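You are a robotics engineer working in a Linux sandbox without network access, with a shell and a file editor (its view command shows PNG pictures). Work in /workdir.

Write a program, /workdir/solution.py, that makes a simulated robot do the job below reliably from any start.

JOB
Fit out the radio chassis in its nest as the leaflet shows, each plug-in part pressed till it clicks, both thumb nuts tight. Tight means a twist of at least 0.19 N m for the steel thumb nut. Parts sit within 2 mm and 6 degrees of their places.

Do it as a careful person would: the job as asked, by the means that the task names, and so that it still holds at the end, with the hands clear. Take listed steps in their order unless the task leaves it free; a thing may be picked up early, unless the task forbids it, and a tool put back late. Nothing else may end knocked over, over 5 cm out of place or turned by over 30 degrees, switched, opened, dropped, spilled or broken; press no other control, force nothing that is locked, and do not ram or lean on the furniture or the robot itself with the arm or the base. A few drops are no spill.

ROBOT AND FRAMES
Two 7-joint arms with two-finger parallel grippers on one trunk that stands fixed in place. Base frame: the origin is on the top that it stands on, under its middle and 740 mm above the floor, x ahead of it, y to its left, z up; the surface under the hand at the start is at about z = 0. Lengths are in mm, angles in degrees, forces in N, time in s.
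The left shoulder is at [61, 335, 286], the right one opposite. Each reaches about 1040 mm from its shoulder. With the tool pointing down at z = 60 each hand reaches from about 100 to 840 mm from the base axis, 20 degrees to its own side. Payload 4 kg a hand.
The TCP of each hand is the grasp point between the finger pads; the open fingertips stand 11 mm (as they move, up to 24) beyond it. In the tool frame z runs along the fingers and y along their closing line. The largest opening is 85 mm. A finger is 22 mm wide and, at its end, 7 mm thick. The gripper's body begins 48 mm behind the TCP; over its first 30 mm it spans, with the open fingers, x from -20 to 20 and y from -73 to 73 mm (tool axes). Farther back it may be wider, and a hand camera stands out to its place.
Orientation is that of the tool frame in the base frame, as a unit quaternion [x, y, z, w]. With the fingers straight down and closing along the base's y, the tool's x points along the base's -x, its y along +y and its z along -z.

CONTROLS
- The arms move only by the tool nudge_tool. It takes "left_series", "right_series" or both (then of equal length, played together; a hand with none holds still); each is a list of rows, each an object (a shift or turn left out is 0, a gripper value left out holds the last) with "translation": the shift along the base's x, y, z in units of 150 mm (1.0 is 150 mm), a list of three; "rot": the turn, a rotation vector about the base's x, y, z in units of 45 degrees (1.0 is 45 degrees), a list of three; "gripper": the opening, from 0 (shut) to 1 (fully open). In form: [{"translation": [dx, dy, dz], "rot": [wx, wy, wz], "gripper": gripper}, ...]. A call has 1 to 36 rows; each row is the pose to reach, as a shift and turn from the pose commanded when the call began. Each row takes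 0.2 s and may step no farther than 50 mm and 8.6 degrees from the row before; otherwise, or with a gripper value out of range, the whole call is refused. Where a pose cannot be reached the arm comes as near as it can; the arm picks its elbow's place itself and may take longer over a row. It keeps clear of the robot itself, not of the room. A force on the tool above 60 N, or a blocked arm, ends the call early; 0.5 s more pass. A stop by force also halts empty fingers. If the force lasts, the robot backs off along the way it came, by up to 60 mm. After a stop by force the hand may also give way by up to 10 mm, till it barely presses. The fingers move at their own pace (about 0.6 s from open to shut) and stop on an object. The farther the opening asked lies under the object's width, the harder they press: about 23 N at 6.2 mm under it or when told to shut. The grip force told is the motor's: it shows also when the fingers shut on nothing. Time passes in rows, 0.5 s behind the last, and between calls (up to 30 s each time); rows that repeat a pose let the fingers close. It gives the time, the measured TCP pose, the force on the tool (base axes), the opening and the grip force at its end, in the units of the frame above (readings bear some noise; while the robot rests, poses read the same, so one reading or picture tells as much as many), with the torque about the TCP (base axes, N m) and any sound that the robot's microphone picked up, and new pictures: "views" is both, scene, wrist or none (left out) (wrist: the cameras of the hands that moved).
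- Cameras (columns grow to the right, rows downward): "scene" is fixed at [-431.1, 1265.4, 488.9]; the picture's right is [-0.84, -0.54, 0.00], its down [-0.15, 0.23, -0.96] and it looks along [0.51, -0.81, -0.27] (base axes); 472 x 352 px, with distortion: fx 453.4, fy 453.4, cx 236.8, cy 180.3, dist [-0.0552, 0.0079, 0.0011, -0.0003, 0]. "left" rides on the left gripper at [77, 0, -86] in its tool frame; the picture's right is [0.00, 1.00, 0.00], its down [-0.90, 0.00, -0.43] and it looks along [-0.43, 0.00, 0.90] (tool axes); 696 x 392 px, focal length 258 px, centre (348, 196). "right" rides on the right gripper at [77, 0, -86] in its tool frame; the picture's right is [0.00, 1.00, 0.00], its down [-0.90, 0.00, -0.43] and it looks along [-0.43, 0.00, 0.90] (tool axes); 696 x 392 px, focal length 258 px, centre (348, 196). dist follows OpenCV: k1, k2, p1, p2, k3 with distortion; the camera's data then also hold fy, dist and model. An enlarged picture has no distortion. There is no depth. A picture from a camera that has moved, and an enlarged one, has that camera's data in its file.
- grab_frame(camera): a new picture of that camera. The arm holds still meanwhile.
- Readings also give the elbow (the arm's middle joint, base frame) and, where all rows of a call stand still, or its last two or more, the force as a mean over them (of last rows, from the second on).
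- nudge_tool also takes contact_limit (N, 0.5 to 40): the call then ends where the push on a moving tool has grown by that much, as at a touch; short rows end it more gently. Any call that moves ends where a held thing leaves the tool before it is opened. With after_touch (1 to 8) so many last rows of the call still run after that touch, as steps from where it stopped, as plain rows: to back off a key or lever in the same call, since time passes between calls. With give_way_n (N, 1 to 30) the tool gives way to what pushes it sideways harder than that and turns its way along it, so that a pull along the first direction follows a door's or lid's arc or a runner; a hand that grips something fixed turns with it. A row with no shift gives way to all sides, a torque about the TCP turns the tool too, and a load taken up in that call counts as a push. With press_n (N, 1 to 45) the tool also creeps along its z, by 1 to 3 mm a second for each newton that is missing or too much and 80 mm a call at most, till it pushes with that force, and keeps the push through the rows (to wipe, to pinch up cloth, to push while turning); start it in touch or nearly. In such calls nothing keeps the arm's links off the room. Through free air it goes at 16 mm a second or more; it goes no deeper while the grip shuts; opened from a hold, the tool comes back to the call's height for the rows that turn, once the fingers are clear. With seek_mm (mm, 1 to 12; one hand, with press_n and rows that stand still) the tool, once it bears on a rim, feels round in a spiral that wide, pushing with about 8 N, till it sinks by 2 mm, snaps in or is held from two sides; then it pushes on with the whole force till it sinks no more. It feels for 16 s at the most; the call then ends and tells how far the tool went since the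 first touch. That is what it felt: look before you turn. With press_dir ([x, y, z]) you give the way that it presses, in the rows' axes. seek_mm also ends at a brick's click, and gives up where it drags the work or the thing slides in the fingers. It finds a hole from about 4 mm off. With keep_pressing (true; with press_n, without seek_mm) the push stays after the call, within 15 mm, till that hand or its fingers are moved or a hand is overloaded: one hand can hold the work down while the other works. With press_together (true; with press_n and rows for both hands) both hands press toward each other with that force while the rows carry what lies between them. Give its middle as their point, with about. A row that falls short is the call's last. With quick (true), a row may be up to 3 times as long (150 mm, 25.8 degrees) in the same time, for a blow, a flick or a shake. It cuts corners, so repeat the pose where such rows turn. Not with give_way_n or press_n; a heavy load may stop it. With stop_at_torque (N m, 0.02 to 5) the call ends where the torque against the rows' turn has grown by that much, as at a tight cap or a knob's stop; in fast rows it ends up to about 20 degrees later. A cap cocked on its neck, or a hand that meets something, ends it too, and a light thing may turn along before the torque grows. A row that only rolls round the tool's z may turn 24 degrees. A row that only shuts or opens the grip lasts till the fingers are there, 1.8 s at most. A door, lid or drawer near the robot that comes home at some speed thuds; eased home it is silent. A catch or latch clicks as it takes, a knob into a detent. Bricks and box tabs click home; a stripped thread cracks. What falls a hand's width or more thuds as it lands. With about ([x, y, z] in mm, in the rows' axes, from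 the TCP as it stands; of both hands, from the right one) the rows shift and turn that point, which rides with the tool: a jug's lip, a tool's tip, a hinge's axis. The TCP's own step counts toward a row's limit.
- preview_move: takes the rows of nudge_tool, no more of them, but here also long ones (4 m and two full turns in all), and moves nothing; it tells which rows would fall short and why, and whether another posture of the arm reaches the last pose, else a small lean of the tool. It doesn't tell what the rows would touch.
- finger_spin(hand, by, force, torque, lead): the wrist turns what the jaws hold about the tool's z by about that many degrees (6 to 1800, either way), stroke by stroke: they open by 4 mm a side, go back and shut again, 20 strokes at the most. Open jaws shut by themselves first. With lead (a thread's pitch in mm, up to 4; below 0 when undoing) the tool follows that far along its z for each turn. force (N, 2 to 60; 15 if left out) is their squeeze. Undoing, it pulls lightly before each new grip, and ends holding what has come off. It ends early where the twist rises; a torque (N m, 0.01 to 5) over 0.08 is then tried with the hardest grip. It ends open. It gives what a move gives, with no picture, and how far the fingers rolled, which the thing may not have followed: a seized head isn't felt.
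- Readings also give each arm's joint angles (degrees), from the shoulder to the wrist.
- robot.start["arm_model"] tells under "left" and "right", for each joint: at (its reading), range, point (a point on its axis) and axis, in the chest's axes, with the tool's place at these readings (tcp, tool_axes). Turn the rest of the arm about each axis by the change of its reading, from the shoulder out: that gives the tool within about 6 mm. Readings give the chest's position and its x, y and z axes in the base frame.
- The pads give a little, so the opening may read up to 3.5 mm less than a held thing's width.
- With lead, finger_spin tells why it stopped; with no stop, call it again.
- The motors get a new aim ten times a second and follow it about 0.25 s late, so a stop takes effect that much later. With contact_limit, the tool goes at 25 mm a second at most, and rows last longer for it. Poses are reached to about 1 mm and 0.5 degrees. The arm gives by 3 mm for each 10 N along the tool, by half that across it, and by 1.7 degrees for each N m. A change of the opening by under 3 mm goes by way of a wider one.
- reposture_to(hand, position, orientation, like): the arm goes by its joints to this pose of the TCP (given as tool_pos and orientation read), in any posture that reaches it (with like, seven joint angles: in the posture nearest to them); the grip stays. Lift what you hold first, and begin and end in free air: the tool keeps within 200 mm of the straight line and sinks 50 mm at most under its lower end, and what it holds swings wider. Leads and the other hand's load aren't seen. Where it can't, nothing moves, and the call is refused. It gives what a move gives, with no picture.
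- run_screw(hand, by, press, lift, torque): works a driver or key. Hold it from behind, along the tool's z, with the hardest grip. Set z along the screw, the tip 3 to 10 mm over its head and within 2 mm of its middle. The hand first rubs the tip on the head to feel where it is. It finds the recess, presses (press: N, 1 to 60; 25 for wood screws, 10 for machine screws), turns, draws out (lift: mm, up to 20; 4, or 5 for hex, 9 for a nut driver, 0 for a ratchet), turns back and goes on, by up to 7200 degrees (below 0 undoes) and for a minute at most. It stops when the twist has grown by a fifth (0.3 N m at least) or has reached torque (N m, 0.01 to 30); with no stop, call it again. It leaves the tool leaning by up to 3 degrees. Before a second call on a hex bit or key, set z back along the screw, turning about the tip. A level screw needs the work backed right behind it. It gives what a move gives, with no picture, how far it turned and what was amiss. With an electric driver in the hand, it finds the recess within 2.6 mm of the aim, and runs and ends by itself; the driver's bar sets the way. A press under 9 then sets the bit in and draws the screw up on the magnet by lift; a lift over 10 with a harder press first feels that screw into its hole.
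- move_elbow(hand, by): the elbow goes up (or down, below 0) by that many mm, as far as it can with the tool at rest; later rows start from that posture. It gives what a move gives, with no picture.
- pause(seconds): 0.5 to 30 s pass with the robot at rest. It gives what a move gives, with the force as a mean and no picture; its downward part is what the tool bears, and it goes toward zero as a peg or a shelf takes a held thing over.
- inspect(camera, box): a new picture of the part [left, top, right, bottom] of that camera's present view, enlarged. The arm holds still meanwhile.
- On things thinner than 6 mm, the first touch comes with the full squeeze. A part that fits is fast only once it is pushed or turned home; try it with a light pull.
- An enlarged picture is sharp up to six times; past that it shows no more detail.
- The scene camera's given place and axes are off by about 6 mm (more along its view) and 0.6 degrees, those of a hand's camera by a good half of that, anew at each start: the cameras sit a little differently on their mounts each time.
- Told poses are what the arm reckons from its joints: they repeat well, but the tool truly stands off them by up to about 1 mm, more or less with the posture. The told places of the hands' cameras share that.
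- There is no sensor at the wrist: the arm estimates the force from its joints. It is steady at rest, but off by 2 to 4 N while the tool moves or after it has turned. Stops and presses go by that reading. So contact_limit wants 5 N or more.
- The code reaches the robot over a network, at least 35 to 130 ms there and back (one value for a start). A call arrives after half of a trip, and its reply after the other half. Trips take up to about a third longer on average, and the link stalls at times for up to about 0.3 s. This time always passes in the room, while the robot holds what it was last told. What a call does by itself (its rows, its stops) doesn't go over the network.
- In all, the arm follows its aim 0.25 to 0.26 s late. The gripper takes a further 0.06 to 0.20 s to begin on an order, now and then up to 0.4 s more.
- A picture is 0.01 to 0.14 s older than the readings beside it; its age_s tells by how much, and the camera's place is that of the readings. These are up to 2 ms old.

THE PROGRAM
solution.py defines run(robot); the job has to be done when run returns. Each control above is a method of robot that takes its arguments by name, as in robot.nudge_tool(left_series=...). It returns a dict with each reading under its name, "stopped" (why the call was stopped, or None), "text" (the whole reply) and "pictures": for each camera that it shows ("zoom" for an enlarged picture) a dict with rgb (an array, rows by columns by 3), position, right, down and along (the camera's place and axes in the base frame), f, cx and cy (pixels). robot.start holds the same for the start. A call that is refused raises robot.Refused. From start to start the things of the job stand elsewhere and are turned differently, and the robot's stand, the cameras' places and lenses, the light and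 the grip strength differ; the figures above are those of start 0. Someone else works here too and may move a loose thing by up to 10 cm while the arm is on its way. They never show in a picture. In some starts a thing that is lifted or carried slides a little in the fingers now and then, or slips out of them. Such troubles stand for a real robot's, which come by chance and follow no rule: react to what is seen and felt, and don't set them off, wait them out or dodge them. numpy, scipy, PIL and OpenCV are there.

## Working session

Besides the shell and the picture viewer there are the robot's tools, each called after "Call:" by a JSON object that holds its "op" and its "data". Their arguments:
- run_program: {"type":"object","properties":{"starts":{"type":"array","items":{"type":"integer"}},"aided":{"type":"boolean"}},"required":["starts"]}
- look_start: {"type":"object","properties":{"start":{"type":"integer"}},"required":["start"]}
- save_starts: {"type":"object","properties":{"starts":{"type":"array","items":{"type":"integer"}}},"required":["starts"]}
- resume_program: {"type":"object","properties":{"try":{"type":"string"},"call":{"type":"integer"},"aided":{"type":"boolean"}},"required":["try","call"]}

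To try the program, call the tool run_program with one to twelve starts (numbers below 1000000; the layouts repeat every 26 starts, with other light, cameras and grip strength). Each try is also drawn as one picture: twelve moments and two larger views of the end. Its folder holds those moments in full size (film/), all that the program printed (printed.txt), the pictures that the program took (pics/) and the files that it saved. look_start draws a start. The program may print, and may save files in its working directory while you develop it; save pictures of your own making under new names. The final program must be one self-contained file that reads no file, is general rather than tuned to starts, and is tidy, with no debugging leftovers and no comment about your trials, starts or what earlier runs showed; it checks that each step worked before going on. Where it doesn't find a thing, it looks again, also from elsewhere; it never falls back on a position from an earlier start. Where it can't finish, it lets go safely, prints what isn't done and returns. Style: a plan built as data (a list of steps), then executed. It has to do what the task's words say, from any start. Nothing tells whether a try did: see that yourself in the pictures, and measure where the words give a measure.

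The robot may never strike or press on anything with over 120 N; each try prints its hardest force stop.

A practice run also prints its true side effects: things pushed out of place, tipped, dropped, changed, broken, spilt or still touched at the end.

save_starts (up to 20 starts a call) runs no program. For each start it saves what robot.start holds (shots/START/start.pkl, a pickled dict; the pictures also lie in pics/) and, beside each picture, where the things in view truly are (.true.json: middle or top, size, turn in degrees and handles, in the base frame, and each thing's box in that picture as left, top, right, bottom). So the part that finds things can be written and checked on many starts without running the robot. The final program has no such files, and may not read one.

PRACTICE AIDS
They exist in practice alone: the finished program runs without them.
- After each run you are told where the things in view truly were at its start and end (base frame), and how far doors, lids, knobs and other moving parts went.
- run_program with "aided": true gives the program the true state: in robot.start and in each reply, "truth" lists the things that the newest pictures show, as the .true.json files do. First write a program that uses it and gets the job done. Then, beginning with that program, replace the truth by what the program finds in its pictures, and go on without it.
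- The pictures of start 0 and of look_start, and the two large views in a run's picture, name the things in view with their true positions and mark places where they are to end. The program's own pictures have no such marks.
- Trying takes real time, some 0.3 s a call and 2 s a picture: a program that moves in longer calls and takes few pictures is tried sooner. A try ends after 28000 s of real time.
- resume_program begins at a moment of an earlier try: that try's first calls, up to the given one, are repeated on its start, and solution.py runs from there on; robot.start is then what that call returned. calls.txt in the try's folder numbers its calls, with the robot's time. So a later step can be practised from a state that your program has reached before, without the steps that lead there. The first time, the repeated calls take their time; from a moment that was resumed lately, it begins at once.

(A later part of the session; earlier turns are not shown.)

Call:
{"op": "run_program", "data": {"starts": [240,241,242,243,244,245,246,247,248,249,250,251]}}

```text
start 240: the program ran to its end; ended at 1282 s after 466 calls; force stops 0; side effects: none; picture: runs/046_start240/film.png
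truly, at the start (base frame, mm): green main board middle [362.0, 646.0, 12.0], turned -129.0 degrees; white spacer middle [145.0, 242.0, 16.0], turned -143.0 degrees; white spacer middle [440.0, 471.0, 16.0], turned -136.0 degrees; hold-down bridge middle [211.0, -338.0, 8.0], turned -19.0 degrees; brown power connector middle [165.0, 587.0, 12.0], turned -142.0 degrees; grey speaker connector middle [428.0, 346.0, 12.0], turned 108.0 degrees; yellow phone connector middle [508.0, 423.0, 12.0], turned 81.0 degrees; silver tuner middle [325.0, -161.0, 15.0], turned -170.0 degrees; black heat sink middle [427.0, 100.0, 13.0], turned 113.0 degrees; gold shield can middle [446.0, 242.0, 8.0], turned -50.0 degrees; orange relay middle [238.0, -8.0, 11.0], turned -130.0 degrees; orange relay middle [390.0, -129.0, 11.0], turned -151.0 degrees; red blade fuse middle [334.0, 3.0, 10.0], turned 146.0 degrees; steel thumb nut middle [381.0, -50.0, 9.0], turned -121.0 degrees; leaflet middle [613.0, 169.0, 133.0], turned -95.0 degrees
truly, at the end (base frame, mm): green main board middle [292.0, 160.0, 32.0], turned -90.0 degrees; white spacer middle [292.0, 88.0, 37.0], turned -143.0 degrees; white spacer middle [292.0, 232.0, 37.0], turned 164.0 degrees; hold-down bridge middle [293.0, 159.0, 61.0], turned -90.0 degrees; brown power connector middle [342.0, 206.0, 34.0], turned 90.0 degrees; grey speaker connector middle [342.0, 158.0, 34.0], turned 89.0 degrees; yellow phone connector middle [342.0, 114.0, 34.0], turned 90.0 degrees; silver tuner middle [292.0, 194.0, 37.0], turned -90.0 degrees; blue wireless module middle [292.0, 124.0, 37.0], turned 90.0 degrees; black heat sink middle [245.0, 217.0, 35.0], turned 90.0 degrees; gold shield can middle [245.0, 175.0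, 30.0], turned -90.0 degrees; orange relay middle [245.0, 145.0, 33.0], turned -90.0 degrees; orange relay middle [245.0, 121.0, 33.0], turned -90.0 degrees; red blade fuse middle [236.0, 94.0, 31.0], turned 90.0 degrees; green blade fuse middle [262.0, 93.0, 31.0], turned 89.0 degrees; steel thumb nut middle [292.0, 232.0, 66.0], turned -94.0 degrees
Trouble: the robot refused a move: it found no way there; nothing moved.
All parts are fitted and both thumb nuts are tight.

start 241: the program ran to its end; ended at 1294 s after 492 calls; force stops 0; side effects: none; picture: runs/046_start241/film.png
truly, at the start (base frame, mm): green main board middle [364.0, 358.0, 22.0], turned -7.0 degrees; white spacer middle [445.0, 462.0, 16.0], turned -33.0 degrees; white spacer middle [392.0, 643.0, 16.0], turned -116.0 degrees; hold-down bridge middle [358.0, 14.0, 8.0], turned 4.0 degrees; brown power connector middle [200.0, 554.0, 12.0], turned -69.0 degrees; grey speaker connector middle [132.0, 488.0, 12.0], turned 153.0 degrees; yellow phone connector middle [161.0, 345.0, 12.0], turned -160.0 degrees; silver tuner middle [451.0, -321.0, 15.0], turned -43.0 degrees; blue wireless module middle [328.0, -335.0, 15.0], turned 37.0 degrees; black heat sink middle [433.0, -128.0, 13.0], turned -78.0 degrees; gold shield can middle [342.0, -101.0, 8.0], turned -34.0 degrees; orange relay middle [462.0, -47.0, 11.0], turned 12.0 degrees; orange relay middle [383.0, -275.0, 11.0], turned 50.0 degrees; red blade fuse middle [121.0, -86.0, 10.0], turned 47.0 degrees; green blade fuse middle [288.0, -194.0, 10.0], turned 114.0 degrees; leaflet middle [616.0, 272.0, 133.0], turned -89.0 degrees
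truly, at the end (base frame, mm): green main board middle [292.0, 160.0, 32.0], turned -90.0 degrees; white spacer middle [293.0, 232.0, 37.0], turned -64.0 degrees; white spacer middle [292.0, 87.0, 37.0], turned 95.0 degrees; hold-down bridge middle [292.0, 159.0, 61.0], turned 90.0 degrees; brown power connector middle [342.0, 206.0, 34.0], turned -90.0 degrees; grey speaker connector middle [342.0, 158.0, 34.0], turned -90.0 degrees; yellow phone connector middle [342.0, 114.0, 34.0], turned 90.0 degrees; silver tuner middle [292.0, 194.0, 37.0], turned -90.0 degrees; blue wireless module middle [292.0, 124.0, 37.0], turned 90.0 degrees; black heat sink middle [245.0, 217.0, 35.0], turned -90.0 degrees; gold shield can middle [245.0, 175.0, 30.0], turned -89.0 degrees; orange relay middle [245.0, 144.0, 33.0], turned 0.0 degrees; orange relay middle [245.0, 121.0, 33.0], turned 90.0 degrees; red blade fuse middle [236.0, 94.0, 31.0], turned 90.0 degrees; green blade fuse middle [262.0, 94.0, 31.0], turned 90.0 degrees; steel thumb nut middle [292.0, 88.0, 66.0], turned 15.0 degrees
Trouble: the silver tuner has been moved.
Trouble: the orange relay was not between the fingers.
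All parts are fitted and both thumb nuts are tight.

start 242: the program ran to its end; ended at 1242 s after 462 calls; force stops 0; side effects: none; picture: runs/046_start242/film.png
truly, at the start (base frame, mm): green main board middle [201.0, 486.0, 19.0], turned 0.0 degrees; white spacer middle [409.0, 516.0, 16.0], turned 146.0 degrees; white spacer middle [415.0, 309.0, 16.0], turned 144.0 degrees; hold-down bridge middle [351.0, -171.0, 8.0], turned 99.0 degrees; brown power connector middle [218.0, 690.0, 12.0], turned -161.0 degrees; grey speaker connector middle [464.0, 305.0, 12.0], turned 33.0 degrees; yellow phone connector middle [473.0, 468.0, 12.0], turned -46.0 degrees; silver tuner middle [201.0, -280.0, 15.0], turned 84.0 degrees; blue wireless module middle [268.0, -347.0, 15.0], turned -176.0 degrees; black heat sink middle [432.0, -154.0, 13.0], turned 141.0 degrees; gold shield can middle [382.0, -32.0, 8.0], turned 125.0 degrees; orange relay middle [385.0, 12.0, 11.0], turned -130.0 degrees; orange relay middle [281.0, -183.0, 11.0], turned -109.0 degrees; red blade fuse middle [103.0, 14.0, 10.0], turned -92.0 degrees; green blade fuse middle [523.0, -234.0, 10.0], turned -160.0 degrees; steel thumb nut middle [139.0, -186.0, 9.0], turned -103.0 degrees
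truly, at the end (base frame, mm): green main board middle [292.0, 160.0, 32.0], turned -90.0 degrees; white spacer middle [292.0, 88.0, 37.0], turned 55.0 degrees; white spacer middle [292.0, 232.0, 37.0], turned 113.0 degrees; hold-down bridge middle [292.0, 159.0, 61.0], turned 90.0 degrees; brown power connector middle [342.0, 206.0, 34.0], turned 89.0 degrees; grey speaker connector middle [342.0, 158.0, 34.0], turned 89.0 degrees; yellow phone connector middle [342.0, 114.0, 34.0], turned -91.0 degrees; silver tuner middle [292.0, 194.0, 37.0], turned 90.0 degrees; blue wireless module middle [292.0, 124.0, 37.0], turned -91.0 degrees; black heat sink middle [245.0, 217.0, 35.0], turned -90.0 degrees; gold shield can middle [245.0, 175.0, 30.0], turned 90.0 degrees; orange relay middle [245.0, 145.0, 33.0], turned -89.0 degrees; orange relay middle [245.0, 121.0, 33.0], turned -91.0 degrees; red blade fuse middle [236.0, 94.0, 31.0], turned -90.0 degrees; green blade fuse middle [262.0, 94.0, 31.0], turned -90.0 degrees; steel thumb nut middle [292.0, 88.0, 66.0], turned -82.0 degrees
All parts are fitted and both thumb nuts are tight.

start 243: the program ran to its end; ended at 1467 s after 555 calls; force stops 0; side effects: none; picture: runs/046_start243/film.png
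truly, at the start (base frame, mm): green main board middle [206.0, 48.0, 23.0], turned 2.0 degrees; hold-down bridge middle [225.0, -294.0, 8.0], turned -150.0 degrees; brown power connector middle [343.0, 294.0, 12.0], turned 95.0 degrees; grey speaker connector middle [273.0, 158.0, 12.0], turned -108.0 degrees; yellow phone connector middle [184.0, 373.0, 12.0], turned 101.0 degrees; silver tuner middle [16.0, -195.0, 15.0], turned -70.0 degrees; blue wireless module middle [216.0, -386.0, 15.0], turned -68.0 degrees; black heat sink middle [326.0, -550.0, 13.0], turned -90.0 degrees; orange relay middle [324.0, -217.0, 11.0], turned 25.0 degrees; orange relay middle [335.0, -274.0, 11.0], turned 35.0 degrees; red blade fuse middle [268.0, -402.0, 10.0], turned -99.0 degrees; steel thumb nut middle [455.0, -482.0, 9.0], turned -62.0 degrees; steel thumb nut middle [201.0, -497.0, 9.0], turned -63.0 degrees; leaflet middle [490.0, -181.0, 133.0], turned -97.0 degrees
truly, at the end (base frame, mm): green main board middle [191.0, -139.0, 32.0], turned -90.0 degrees; white spacer middle [192.0, -213.0, 37.0], turned -40.0 degrees; white spacer middle [192.0, -67.0, 37.0], turned 57.0 degrees; hold-down bridge middle [191.0, -139.0, 61.0], turned 90.0 degrees; brown power connector middle [241.0, -93.0, 34.0], turned 90.0 degrees; grey speaker connector middle [241.0, -141.0, 34.0], turned -90.0 degrees; yellow phone connector middle [241.0, -185.0, 34.0], turned -90.0 degrees; silver tuner middle [191.0, -105.0, 37.0], turned 90.0 degrees; blue wireless module middle [191.0, -176.0, 37.0], turned -90.0 degrees; black heat sink middle [144.0, -83.0, 35.0], turned 90.0 degrees; gold shield can middle [144.0, -125.0, 30.0], turned 90.0 degrees; orange relay middle [144.0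, -155.0, 33.0], turned 0.0 degrees; orange relay middle [144.0, -179.0, 33.0], turned 0.0 degrees; red blade fuse middle [135.0, -206.0, 31.0], turned -91.0 degrees; green blade fuse middle [161.0, -206.0, 31.0], turned -91.0 degrees; steel thumb nut middle [192.0, -68.0, 66.0], turned -9.0 degrees
Trouble: the robot refused a move: it found no way there; nothing moved.
Trouble: the robot refused a move: it found no way there; nothing moved.
All parts are fitted and both thumb nuts are tight.

start 244: the program ran to its end; ended at 1932 s after 681 calls; force stops 0; side effects: none; picture: runs/046_start244/film.png
truly, at the start (base frame, mm): green main board middle [192.0, 232.0, 24.0], turned -90.0 degrees; white spacer middle [337.0, 109.0, 16.0], turned 178.0 degrees; white spacer middle [343.0, 315.0, 16.0], turned -72.0 degrees; hold-down bridge middle [269.0, -248.0, 8.0], turned 97.0 degrees; brown power connector middle [288.0, 255.0, 12.0], turned 93.0 degrees; grey speaker connector middle [337.0, 253.0, 12.0], turned -147.0 degrees; yellow phone connector middle [175.0, 342.0, 12.0], turned 26.0 degrees; silver tuner middle [263.0, -119.0, 15.0], turned -125.0 degrees; blue wireless module middle [489.0, -321.0, 15.0], turned -154.0 degrees; black heat sink middle [124.0, -191.0, 13.0], turned -27.0 degrees; gold shield can middle [-17.0, -409.0, 8.0], turned 162.0 degrees; orange relay middle [30.0, -252.0, 11.0], turned -122.0 degrees; orange relay middle [340.0, -210.0, 11.0], turned 142.0 degrees; steel thumb nut middle [215.0, -514.0, 9.0], turned 92.0 degrees; steel thumb nut middle [133.0, -252.0, 9.0], turned 133.0 degrees; leaflet middle [513.0, 30.0, 133.0], turned -94.0 degrees
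truly, at the end (base frame, mm): green main board middle [192.0, 10.0, 32.0], turned -90.0 degrees; white spacer middle [192.0, 82.0, 37.0], turned -153.0 degrees; white spacer middle [192.0, -62.0, 37.0], turned -102.0 degrees; hold-down bridge middle [192.0, 10.0, 61.0], turned 90.0 degrees; brown power connector middle [242.0, 56.0, 34.0], turned 90.0 degrees; grey speaker connector middle [242.0, 8.0, 34.0], turned -90.0 degrees; yellow phone connector middle [242.0, -36.0, 34.0], turned 90.0 degrees; silver tuner middle [192.0, 44.0, 37.0], turned -90.0 degrees; blue wireless module middle [192.0, -27.0, 37.0], turned -90.0 degrees; black heat sink middle [145.0, 66.0, 35.0], turned -90.0 degrees; gold shield can middle [145.0, 24.0, 30.0], turned 90.0 degrees; orange relay middle [145.0, -30.0, 33.0], turned 0.0 degrees; orange relay middle [145.0, -6.0, 33.0], turned 90.0 degrees; red blade fuse middle [136.0, -57.0, 31.0], turned -90.0 degrees; green blade fuse middle [162.0, -57.0, 31.0], turned 90.0 degrees; steel thumb nut middle [192.0, -62.0, 66.0], turned 60.0 degrees
Trouble: the black heat sink slipped out of the fingers.
All parts are fitted and both thumb nuts are tight.

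start 245: the program ran to its end; ended at 1193 s after 456 calls; force stops 0; side effects: none; picture: runs/046_start245/film.png
truly, at the start (base frame, mm): green main board middle [162.0, 530.0, 12.0], turned -177.0 degrees; white spacer middle [524.0, 359.0, 16.0], turned 18.0 degrees; white spacer middle [357.0, 626.0, 16.0], turned -7.0 degrees; hold-down bridge middle [385.0, -37.0, 8.0], turned 17.0 degrees; brown power connector middle [539.0, 520.0, 12.0], turned -118.0 degrees; grey speaker connector middle [502.0, 400.0, 12.0], turned -49.0 degrees; yellow phone connector middle [295.0, 546.0, 12.0], turned -15.0 degrees; silver tuner middle [445.0, -99.0, 15.0], turned 3.0 degrees; blue wireless module middle [369.0, -152.0, 15.0], turned 171.0 degrees; black heat sink middle [556.0, -185.0, 13.0], turned -5.0 degrees; gold shield can middle [245.0, -143.0, 8.0], turned -58.0 degrees; orange relay middle [473.0, -212.0, 11.0], turned -154.0 degrees; red blade fuse middle [401.0, -266.0, 10.0], turned -8.0 degrees; green blade fuse middle [271.0, 9.0, 10.0], turned 58.0 degrees; steel thumb nut middle [310.0, -182.0, 9.0], turned -106.0 degrees; leaflet middle [622.0, 78.0, 133.0], turned -88.0 degrees
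truly, at the end (base frame, mm): green main board middle [291.0, 159.0, 32.0], turned -90.0 degrees; white spacer middle [292.0, 231.0, 37.0], turned 20.0 degrees; white spacer middle [292.0, 88.0, 37.0], turned -98.0 degrees; hold-down bridge middle [291.0, 159.0, 61.0], turned 90.0 degrees; brown power connector middle [341.0, 205.0, 34.0], turned -89.0 degrees; grey speaker connector middle [341.0, 157.0, 34.0], turned -89.0 degrees; yellow phone connector middle [341.0, 113.0, 34.0], turned -90.0 degrees; silver tuner middle [291.0, 193.0, 37.0], turned 90.0 degrees; blue wireless module middle [291.0, 122.0, 37.0], turned -90.0 degrees; black heat sink middle [244.0, 215.0, 35.0], turned 91.0 degrees; gold shield can middle [244.0, 173.0, 30.0], turned -90.0 degrees; orange relay middle [244.0, 119.0, 33.0], turned -90.0 degrees; orange relay middle [244.0, 143.0, 33.0], turned -90.0 degrees; red blade fuse middle [235.0, 92.0, 31.0], turned 90.0 degrees; green blade fuse middle [262.0, 92.0, 31.0], turned 90.0 degrees; steel thumb nut middle [292.0, 232.0, 66.0], turned -80.0 degrees
All parts are fitted and both thumb nuts are tight.

start 246: the program ran to its end; ended at 1252 s after 451 calls; force stops 0; side effects: none; picture: runs/046_start246/film.png
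truly, at the start (base frame, mm): green main board middle [234.0, 194.0, 24.0], turned 27.0 degrees; white spacer middle [-29.0, 369.0, 16.0], turned 60.0 degrees; white spacer middle [176.0, 399.0, 16.0], turned -84.0 degrees; hold-down bridge middle [365.0, -131.0, 8.0], turned 81.0 degrees; brown power connector middle [-66.0, 269.0, 12.0], turned 17.0 degrees; grey speaker connector middle [367.0, 175.0, 12.0], turned 109.0 degrees; yellow phone connector middle [338.0, 399.0, 12.0], turned 142.0 degrees; silver tuner middle [269.0, -214.0, 15.0], turned -136.0 degrees; blue wireless module middle [185.0, -285.0, 15.0], turned -106.0 degrees; black heat sink middle [370.0, -291.0, 13.0], turned -8.0 degrees; gold shield can middle [368.0, 42.0, 8.0], turned -143.0 degrees; orange relay middle [-63.0, -419.0, 11.0], turned 6.0 degrees; green blade fuse middle [248.0, -292.0, 10.0], turned 128.0 degrees; steel thumb nut middle [305.0, -134.0, 9.0], turned 77.0 degrees; steel thumb nut middle [209.0, -367.0, 9.0], turned 72.0 degrees; leaflet middle [514.0, 14.0, 133.0], turned -92.0 degrees
truly, at the end (base frame, mm): green main board middle [192.0, -40.0, 32.0], turned -90.0 degrees; white spacer middle [192.0, -112.0, 37.0], turned -61.0 degrees; white spacer middle [192.0, 32.0, 37.0], turned -115.0 degrees; hold-down bridge middle [191.0, -40.0, 61.0], turned 90.0 degrees; brown power connector middle [242.0, 6.0, 34.0], turned -91.0 degrees; grey speaker connector middle [242.0, -42.0, 34.0], turned 89.0 degrees; yellow phone connector middle [242.0, -86.0, 34.0], turned 90.0 degrees; blue wireless module middle [192.0, -77.0, 37.0], turned -91.0 degrees; black heat sink middle [145.0, 16.0, 35.0], turned 90.0 degrees; gold shield can middle [145.0, -26.0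, 30.0], turned -90.0 degrees; orange relay middle [145.0, -80.0, 33.0], turned 0.0 degrees; orange relay middle [145.0, -56.0, 33.0], turned -1.0 degrees; red blade fuse middle [136.0, -107.0, 31.0], turned -90.0 degrees; green blade fuse middle [162.0, -107.0, 31.0], turned 89.0 degrees; steel thumb nut middle [192.0, 32.0, 66.0], turned 106.0 degrees; steel thumb nut middle [192.0, -112.0, 66.0], turned -19.0 degrees
All parts are fitted and both thumb nuts are tight.

start 247: the program ran to its end; ended at 1307 s after 491 calls; force stops 0; side effects: none; picture: runs/046_start247/film.png
truly, at the start (base frame, mm): green main board middle [358.0, 405.0, 23.0], turned -168.0 degrees; white spacer middle [435.0, 232.0, 16.0], turned 149.0 degrees; white spacer middle [177.0, 465.0, 16.0], turned 148.0 degrees; hold-down bridge middle [413.0, -105.0, 8.0], turned -77.0 degrees; brown power connector middle [198.0, 551.0, 12.0], turned -136.0 degrees; grey speaker connector middle [506.0, 494.0, 12.0], turned 160.0 degrees; yellow phone connector middle [247.0, 536.0, 12.0], turned 103.0 degrees; silver tuner middle [448.0, -305.0, 15.0], turned 59.0 degrees; blue wireless module middle [425.0, 44.0, 15.0], turned -139.0 degrees; black heat sink middle [331.0, -380.0, 13.0], turned 144.0 degrees; gold shield can middle [456.0, 173.0, 8.0], turned 95.0 degrees; orange relay middle [342.0, -146.0, 11.0], turned 131.0 degrees; orange relay middle [293.0, -131.0, 11.0], turned 121.0 degrees; green blade fuse middle [462.0, -12.0, 10.0], turned 89.0 degrees; steel thumb nut middle [205.0, -131.0, 9.0], turned 28.0 degrees; steel thumb nut middle [314.0, 10.0, 9.0], turned -43.0 degrees
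truly, at the end (base frame, mm): green main board middle [292.0, 161.0, 32.0], turned -90.0 degrees; white spacer middle [292.0, 232.0, 37.0], turned 179.0 degrees; white spacer middle [292.0, 88.0, 37.0], turned 87.0 degrees; hold-down bridge middle [291.0, 160.0, 61.0], turned -90.0 degrees; brown power connector middle [342.0, 207.0, 34.0], turned 90.0 degrees; grey speaker connector middle [342.0, 159.0, 34.0], turned 89.0 degrees; yellow phone connector middle [342.0, 115.0, 34.0], turned 90.0 degrees; silver tuner middle [292.0, 195.0, 37.0], turned 90.0 degrees; blue wireless module middle [292.0, 124.0, 37.0], turned -90.0 degrees; black heat sink middle [245.0, 217.0, 35.0], turned -90.0 degrees; gold shield can middle [245.0, 175.0, 30.0], turned 90.0 degrees; orange relay middle [245.0, 145.0, 33.0], turned 180.0 degrees; orange relay middle [245.0, 121.0, 33.0], turned -180.0 degrees; red blade fuse middle [236.0, 94.0, 31.0], turned -90.0 degrees; green blade fuse middle [262.0, 94.0, 31.0], turned 90.0 degrees; steel thumb nut middle [292.0, 88.0, 66.0], turned -13.0 degrees
Trouble: the black heat sink slipped out of the fingers.
All parts are fitted and both thumb nuts are tight.

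start 248: the program ran to its end; ended at 1611 s after 591 calls; force stops 0; side effects: none; picture: runs/046_start248/film.png
truly, at the start (base frame, mm): green main board middle [100.0, 130.0, 12.0], turned -19.0 degrees; white spacer middle [-170.0, 129.0, 16.0], turned -11.0 degrees; white spacer middle [-64.0, -249.0, 16.0], turned -95.0 degrees; hold-down bridge middle [255.0, -541.0, 8.0], turned 135.0 degrees; brown power connector middle [-78.0, 53.0, 12.0], turned -160.0 degrees; grey speaker connector middle [-26.0, -180.0, 12.0], turned -23.0 degrees; yellow phone connector middle [47.0, -203.0, 12.0], turned 147.0 degrees; silver tuner middle [423.0, -303.0, 15.0], turned 110.0 degrees; blue wireless module middle [366.0, -405.0, 15.0], turned -141.0 degrees; black heat sink middle [681.0, -404.0, 13.0], turned -75.0 degrees; gold shield can middle [608.0, -467.0, 8.0], turned 69.0 degrees; orange relay middle [381.0, -464.0, 11.0], turned 148.0 degrees; orange relay middle [385.0, -151.0, 11.0], turned 171.0 degrees; red blade fuse middle [536.0, -337.0, 10.0], turned 54.0 degrees; green blade fuse middle [417.0, -508.0, 10.0], turned -77.0 degrees; steel thumb nut middle [383.0, -332.0, 9.0], turned -61.0 degrees
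truly, at the end (base frame, mm): green main board middle [235.0, -246.0, 32.0], turned -45.0 degrees; white spacer middle [183.0, -195.0, 37.0], turned 94.0 degrees; white spacer middle [285.0, -297.0, 37.0], turned -52.0 degrees; hold-down bridge middle [234.0, -246.0, 61.0], turned 135.0 degrees; brown power connector middle [238.0, -178.0, 34.0], turned 135.0 degrees; grey speaker connector middle [271.0, -212.0, 34.0], turned -45.0 degrees; yellow phone connector middle [303.0, -243.0, 34.0], turned 135.0 degrees; silver tuner middle [211.0, -222.0, 37.0], turned 135.0 degrees; blue wireless module middle [261.0, -272.0, 37.0], turned 136.0 degrees; black heat sink middle [162.0, -240.0, 35.0], turned 135.0 degrees; gold shield can middle [192.0, -269.0, 30.0], turned -46.0 degrees; orange relay middle [230.0, -308.0, 33.0], turned 45.0 degrees; orange relay middle [213.0, -291.0, 33.0], turned 135.0 degrees; red blade fuse middle [242.0, -333.0, 31.0], turned 136.0 degrees; green blade fuse middle [261.0, -315.0, 31.0], turned -45.0 degrees; steel thumb nut middle [184.0, -195.0, 66.0], turned -105.0 degrees
All parts are fitted and both thumb nuts are tight.

start 249: the program ran to its end; ended at 1212 s after 460 calls; force stops 0; side effects: none; picture: runs/046_start249/film.png
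truly, at the start (base frame, mm): green main board middle [292.0, 382.0, 24.0], turned -90.0 degrees; white spacer middle [160.0, 509.0, 16.0], turned -170.0 degrees; white spacer middle [175.0, 442.0, 16.0], turned -51.0 degrees; hold-down bridge middle [382.0, 35.0, 8.0], turned 26.0 degrees; brown power connector middle [437.0, 191.0, 12.0], turned -79.0 degrees; grey speaker connector middle [432.0, 511.0, 12.0], turned -73.0 degrees; yellow phone connector middle [270.0, 565.0, 12.0], turned 84.0 degrees; silver tuner middle [458.0, -294.0, 15.0], turned 129.0 degrees; blue wireless module middle [359.0, -199.0, 15.0], turned 120.0 degrees; gold shield can middle [241.0, -196.0, 8.0], turned 176.0 degrees; orange relay middle [228.0, -3.0, 11.0], turned -51.0 degrees; red blade fuse middle [397.0, -294.0, 10.0], turned 31.0 degrees; green blade fuse middle [416.0, -99.0, 10.0], turned -65.0 degrees; steel thumb nut middle [361.0, -111.0, 9.0], turned 127.0 degrees; steel thumb nut middle [500.0, -152.0, 9.0], turned 133.0 degrees; leaflet middle [606.0, 129.0, 133.0], turned -97.0 degrees
truly, at the end (base frame, mm): green main board middle [292.0, 159.0, 32.0], turned -90.0 degrees; white spacer middle [292.0, 231.0, 37.0], turned 40.0 degrees; white spacer middle [292.0, 87.0, 37.0], turned -50.0 degrees; hold-down bridge middle [293.0, 159.0, 61.0], turned -90.0 degrees; brown power connector middle [342.0, 206.0, 34.0], turned -90.0 degrees; grey speaker connector middle [342.0, 158.0, 34.0], turned -89.0 degrees; yellow phone connector middle [342.0, 114.0, 34.0], turned -89.0 degrees; silver tuner middle [292.0, 193.0, 37.0], turned 91.0 degrees; blue wireless module middle [292.0, 122.0, 37.0], turned 90.0 degrees; black heat sink middle [245.0, 215.0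, 35.0], turned -89.0 degrees; gold shield can middle [245.0, 173.0, 30.0], turned -89.0 degrees; orange relay middle [245.0, 119.0, 33.0], turned -180.0 degrees; orange relay middle [245.0, 143.0, 33.0], turned 0.0 degrees; red blade fuse middle [237.0, 92.0, 32.0], turned 90.0 degrees; green blade fuse middle [263.0, 92.0, 31.0], turned -90.0 degrees; steel thumb nut middle [292.0, 232.0, 66.0], turned 154.0 degrees
All parts are fitted and both thumb nuts are tight.

start 250: the program ran to its end; ended at 545 s after 310 calls; force stops 0; side effects: none; picture: runs/046_start250/film.png
truly, at the start (base frame, mm): green main board middle [197.0, -16.0, 23.0], turned -115.0 degrees; white spacer middle [-2.0, -143.0, 16.0], turned 71.0 degrees; white spacer middle [-47.0, -135.0, 16.0], turned 4.0 degrees; hold-down bridge middle [350.0, -530.0, 8.0], turned -76.0 degrees; brown power connector middle [436.0, -72.0, 12.0], turned -34.0 degrees; grey speaker connector middle [54.0, 138.0, 12.0], turned -27.0 degrees; yellow phone connector middle [194.0, 162.0, 12.0], turned -176.0 degrees; silver tuner middle [591.0, -297.0, 15.0], turned 77.0 degrees; blue wireless module middle [630.0, -412.0, 15.0], turned -42.0 degrees; black heat sink middle [449.0, -346.0, 13.0], turned 169.0 degrees; gold shield can middle [276.0, -358.0, 8.0], turned -40.0 degrees; orange relay middle [380.0, -66.0, 11.0], turned 127.0 degrees; orange relay middle [715.0, -417.0, 11.0], turned -95.0 degrees; red blade fuse middle [223.0, -297.0, 10.0], turned -110.0 degrees; green blade fuse middle [537.0, -314.0, 10.0], turned 31.0 degrees; steel thumb nut middle [397.0, -425.0, 9.0], turned 100.0 degrees
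truly, at the end (base frame, mm): green main board middle [306.0, -176.0, 32.0], turned -45.0 degrees; white spacer middle [-2.0, -143.0, 16.0], turned 71.0 degrees; white spacer middle [-47.0, -135.0, 16.0], turned 4.0 degrees; hold-down bridge middle [350.0, -530.0, 8.0], turned -76.0 degrees; brown power connector middle [308.0, -108.0, 34.0], turned -45.0 degrees; grey speaker connector middle [342.0, -142.0, 34.0], turned -44.0 degrees; yellow phone connector middle [374.0, -173.0, 34.0], turned 137.0 degrees; silver tuner middle [282.0, -152.0, 37.0], turned 136.0 degrees; blue wireless module middle [332.0, -202.0, 37.0], turned -44.0 degrees; black heat sink middle [234.0, -171.0, 38.0], turned 135.0 degrees; gold shield can middle [263.0, -199.0, 30.0], turned -45.0 degrees; orange relay middle [380.0, -66.0, 11.0], turned 127.0 degrees; orange relay middle [715.0, -417.0, 11.0], turned -95.0 degrees; red blade fuse middle [223.0, -297.0, 10.0], turned -110.0 degrees; green blade fuse middle [537.0, -314.0, 10.0], turned 31.0 degrees; steel thumb nut middle [397.0, -425.0, 9.0], turned 100.0 degrees
Trouble: the black heat sink does not click into its socket.
Trouble: the black heat sink does not click into its socket.
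Trouble: the black heat sink does not click into its socket.
Trouble: the black heat sink does not click into its socket.
Trouble: the black heat sink does not click into its socket.
Trouble: the black heat sink does not click into its socket.
Stopped: the black heat sink does not click into its socket. Not done: black heat sink into its socket; orange relay into its socket; orange relay into its socket; green blade fuse into its socket; red blade fuse into its socket; first spacer onto its stud; second spacer onto its stud; bridge onto the spacers; first thumb nut tight; second thumb nut tight

start 251: the program ran to its end; ended at 1539 s after 578 calls; force stops 0; side effects: none; picture: runs/046_start251/film.png
truly, at the start (base frame, mm): green main board middle [320.0, 351.0, 23.0], turned 5.0 degrees; white spacer middle [141.0, 596.0, 16.0], turned 105.0 degrees; white spacer middle [247.0, 516.0, 16.0], turned 56.0 degrees; hold-down bridge middle [314.0, -102.0, 8.0], turned 106.0 degrees; brown power connector middle [328.0, 562.0, 12.0], turned -119.0 degrees; grey speaker connector middle [122.0, 487.0, 12.0], turned -8.0 degrees; yellow phone connector middle [307.0, 647.0, 12.0], turned -87.0 degrees; silver tuner middle [470.0, -216.0, 15.0], turned 152.0 degrees; blue wireless module middle [229.0, -315.0, 15.0], turned 127.0 degrees; gold shield can middle [149.0, 18.0, 8.0], turned 164.0 degrees; orange relay middle [431.0, 88.0, 11.0], turned -127.0 degrees; red blade fuse middle [247.0, -159.0, 10.0], turned -172.0 degrees; green blade fuse middle [381.0, -158.0, 10.0], turned 154.0 degrees; steel thumb nut middle [420.0, -90.0, 9.0], turned -140.0 degrees; leaflet middle [573.0, 160.0, 133.0], turned -90.0 degrees
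truly, at the end (base frame, mm): green main board middle [291.0, 160.0, 32.0], turned -90.0 degrees; white spacer middle [292.0, 88.0, 37.0], turned -44.0 degrees; white spacer middle [292.0, 232.0, 37.0], turned -35.0 degrees; hold-down bridge middle [292.0, 159.0, 61.0], turned 90.0 degrees; brown power connector middle [342.0, 206.0, 34.0], turned 91.0 degrees; grey speaker connector middle [341.0, 158.0, 34.0], turned 90.0 degrees; yellow phone connector middle [341.0, 114.0, 34.0], turned -89.0 degrees; silver tuner middle [292.0, 194.0, 37.0], turned -90.0 degrees; blue wireless module middle [291.0, 124.0, 37.0], turned -89.0 degrees; black heat sink middle [245.0, 217.0, 35.0], turned -89.0 degrees; gold shield can middle [244.0, 175.0, 30.0], turned -90.0 degrees; orange relay middle [244.0, 121.0, 33.0], turned 91.0 degrees; orange relay middle [244.0, 145.0, 33.0], turned -90.0 degrees; red blade fuse middle [235.0, 94.0, 31.0], turned -89.0 degrees; green blade fuse middle [261.0, 93.0, 31.0], turned 90.0 degrees; steel thumb nut middle [292.0, 88.0, 66.0], turned 155.0 degrees
Trouble: the robot refused a move: it found no way there; nothing moved.
Trouble: the orange relay was not between the fingers.
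All parts are fitted and both thumb nuts are tight.
```

```bash
cd /workdir && ls runs/046_start250 runs/046_start250/pics | head -80 && grep -c . runs/046_start250/calls.txt && sed -n 185,260p runs/046_start250/calls.txt | cut -c1-260
```

```text
runs/046_start250:
calls.txt
film
film.png
pics
printed.txt
solution.py

runs/046_start250/pics:
000_left.json
000_left.png
000_right.json
000_right.png
000_scene.json
000_scene.png
004_left.json
004_left.png
005_zoom.json
005_zoom.png
009_zoom.json
009_zoom.png
013_zoom.json
013_zoom.png
017_zoom.json
017_zoom.png
021_zoom.json
021_zoom.png
028_zoom.json
028_zoom.png
032_zoom.json
032_zoom.png
036_zoom.json
036_zoom.png
040_zoom.json
040_zoom.png
044_right.json
044_right.png
045_zoom.json
045_zoom.png
046_zoom.json
046_zoom.png
047_zoom.json
047_zoom.png
049_zoom.json
049_zoom.png
050_zoom.json
050_zoom.png
051_zoom.json
051_zoom.png
052_zoom.json
052_zoom.png
053_zoom.json
053_zoom.png
055_zoom.json
055_zoom.png
056_zoom.json
056_zoom.png
057_zoom.json
057_zoom.png
058_zoom.json
058_zoom.png
059_zoom.json
059_zoom.png
063_right.json
063_right.png
064_zoom.json
064_zoom.png
065_zoom.json
065_zoom.png
066_zoom.json
066_zoom.png
067_zoom.json
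067_zoom.png
068_zoom.json
068_zoom.png
070_zoom.json
070_zoom.png
074_right.json
074_right.png
075_zoom.json
310
185 336.5 s nudge_tool
186 337.9 s nudge_tool
187 337.9 s inspect
188 343.0 s reposture_to
189 345.7 s reposture_to
190 348.7 s reposture_to
191 351.4 s reposture_to
192 352.8 s nudge_tool
193 352.9 s inspect
194 354.5 s nudge_tool
195 356.8 s nudge_tool
196 358.4 s nudge_tool
197 359.9 s nudge_tool
198 362.9 s reposture_to
199 364.0 s nudge_tool
200 364.1 s inspect
201 365.5 s nudge_tool
202 368.8 s nudge_tool
203 370.6 s nudge_tool
204 371.6 s nudge_tool
205 372.9 s nudge_tool
206 373.0 s inspect
207 377.6 s reposture_to
208 379.6 s reposture_to
209 380.9 s nudge_tool
210 380.9 s inspect
211 382.9 s nudge_tool
212 385.2 s nudge_tool
213 386.7 s nudge_tool
214 388.3 s nudge_tool
215 392.5 s reposture_to
216 396.4 s reposture_to
217 397.5 s nudge_tool
218 397.6 s inspect
219 398.9 s nudge_tool
220 400.9 s nudge_tool
221 402.4 s nudge_tool
222 405.4 s nudge_tool
223 407.7 s nudge_tool
224 410.7 s nudge_tool
225 411.8 s pause
226 412.9 s nudge_tool
227 416.6 s nudge_tool
228 418.2 s nudge_tool
229 420.1 s nudge_tool
230 422.5 s nudge_tool
231 424.9 s nudge_tool
232 425.9 s pause
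233 426.9 s nudge_tool
234 428.2 s nudge_tool
235 428.3 s inspect
236 429.7 s nudge_tool
237 430.8 s nudge_tool
238 434.0 s nudge_tool
239 436.2 s nudge_tool
240 438.8 s nudge_tool
241 441.9 s nudge_tool
242 443.2 s nudge_tool
243 444.3 s pause
244 445.2 s nudge_tool
245 446.3 s pause
246 447.2 s nudge_tool
247 447.3 s inspect
248 448.4 s nudge_tool
249 449.8 s nudge_tool
250 452.9 s nudge_tool
251 455.0 s nudge_tool
252 457.5 s nudge_tool
253 460.7 s nudge_tool
254 462.0 s nudge_tool
255 463.1 s pause
256 464.0 s nudge_tool
257 465.1 s pause
258 466.0 s nudge_tool
259 466.1 s inspect
260 467.2 s nudge_tool
```

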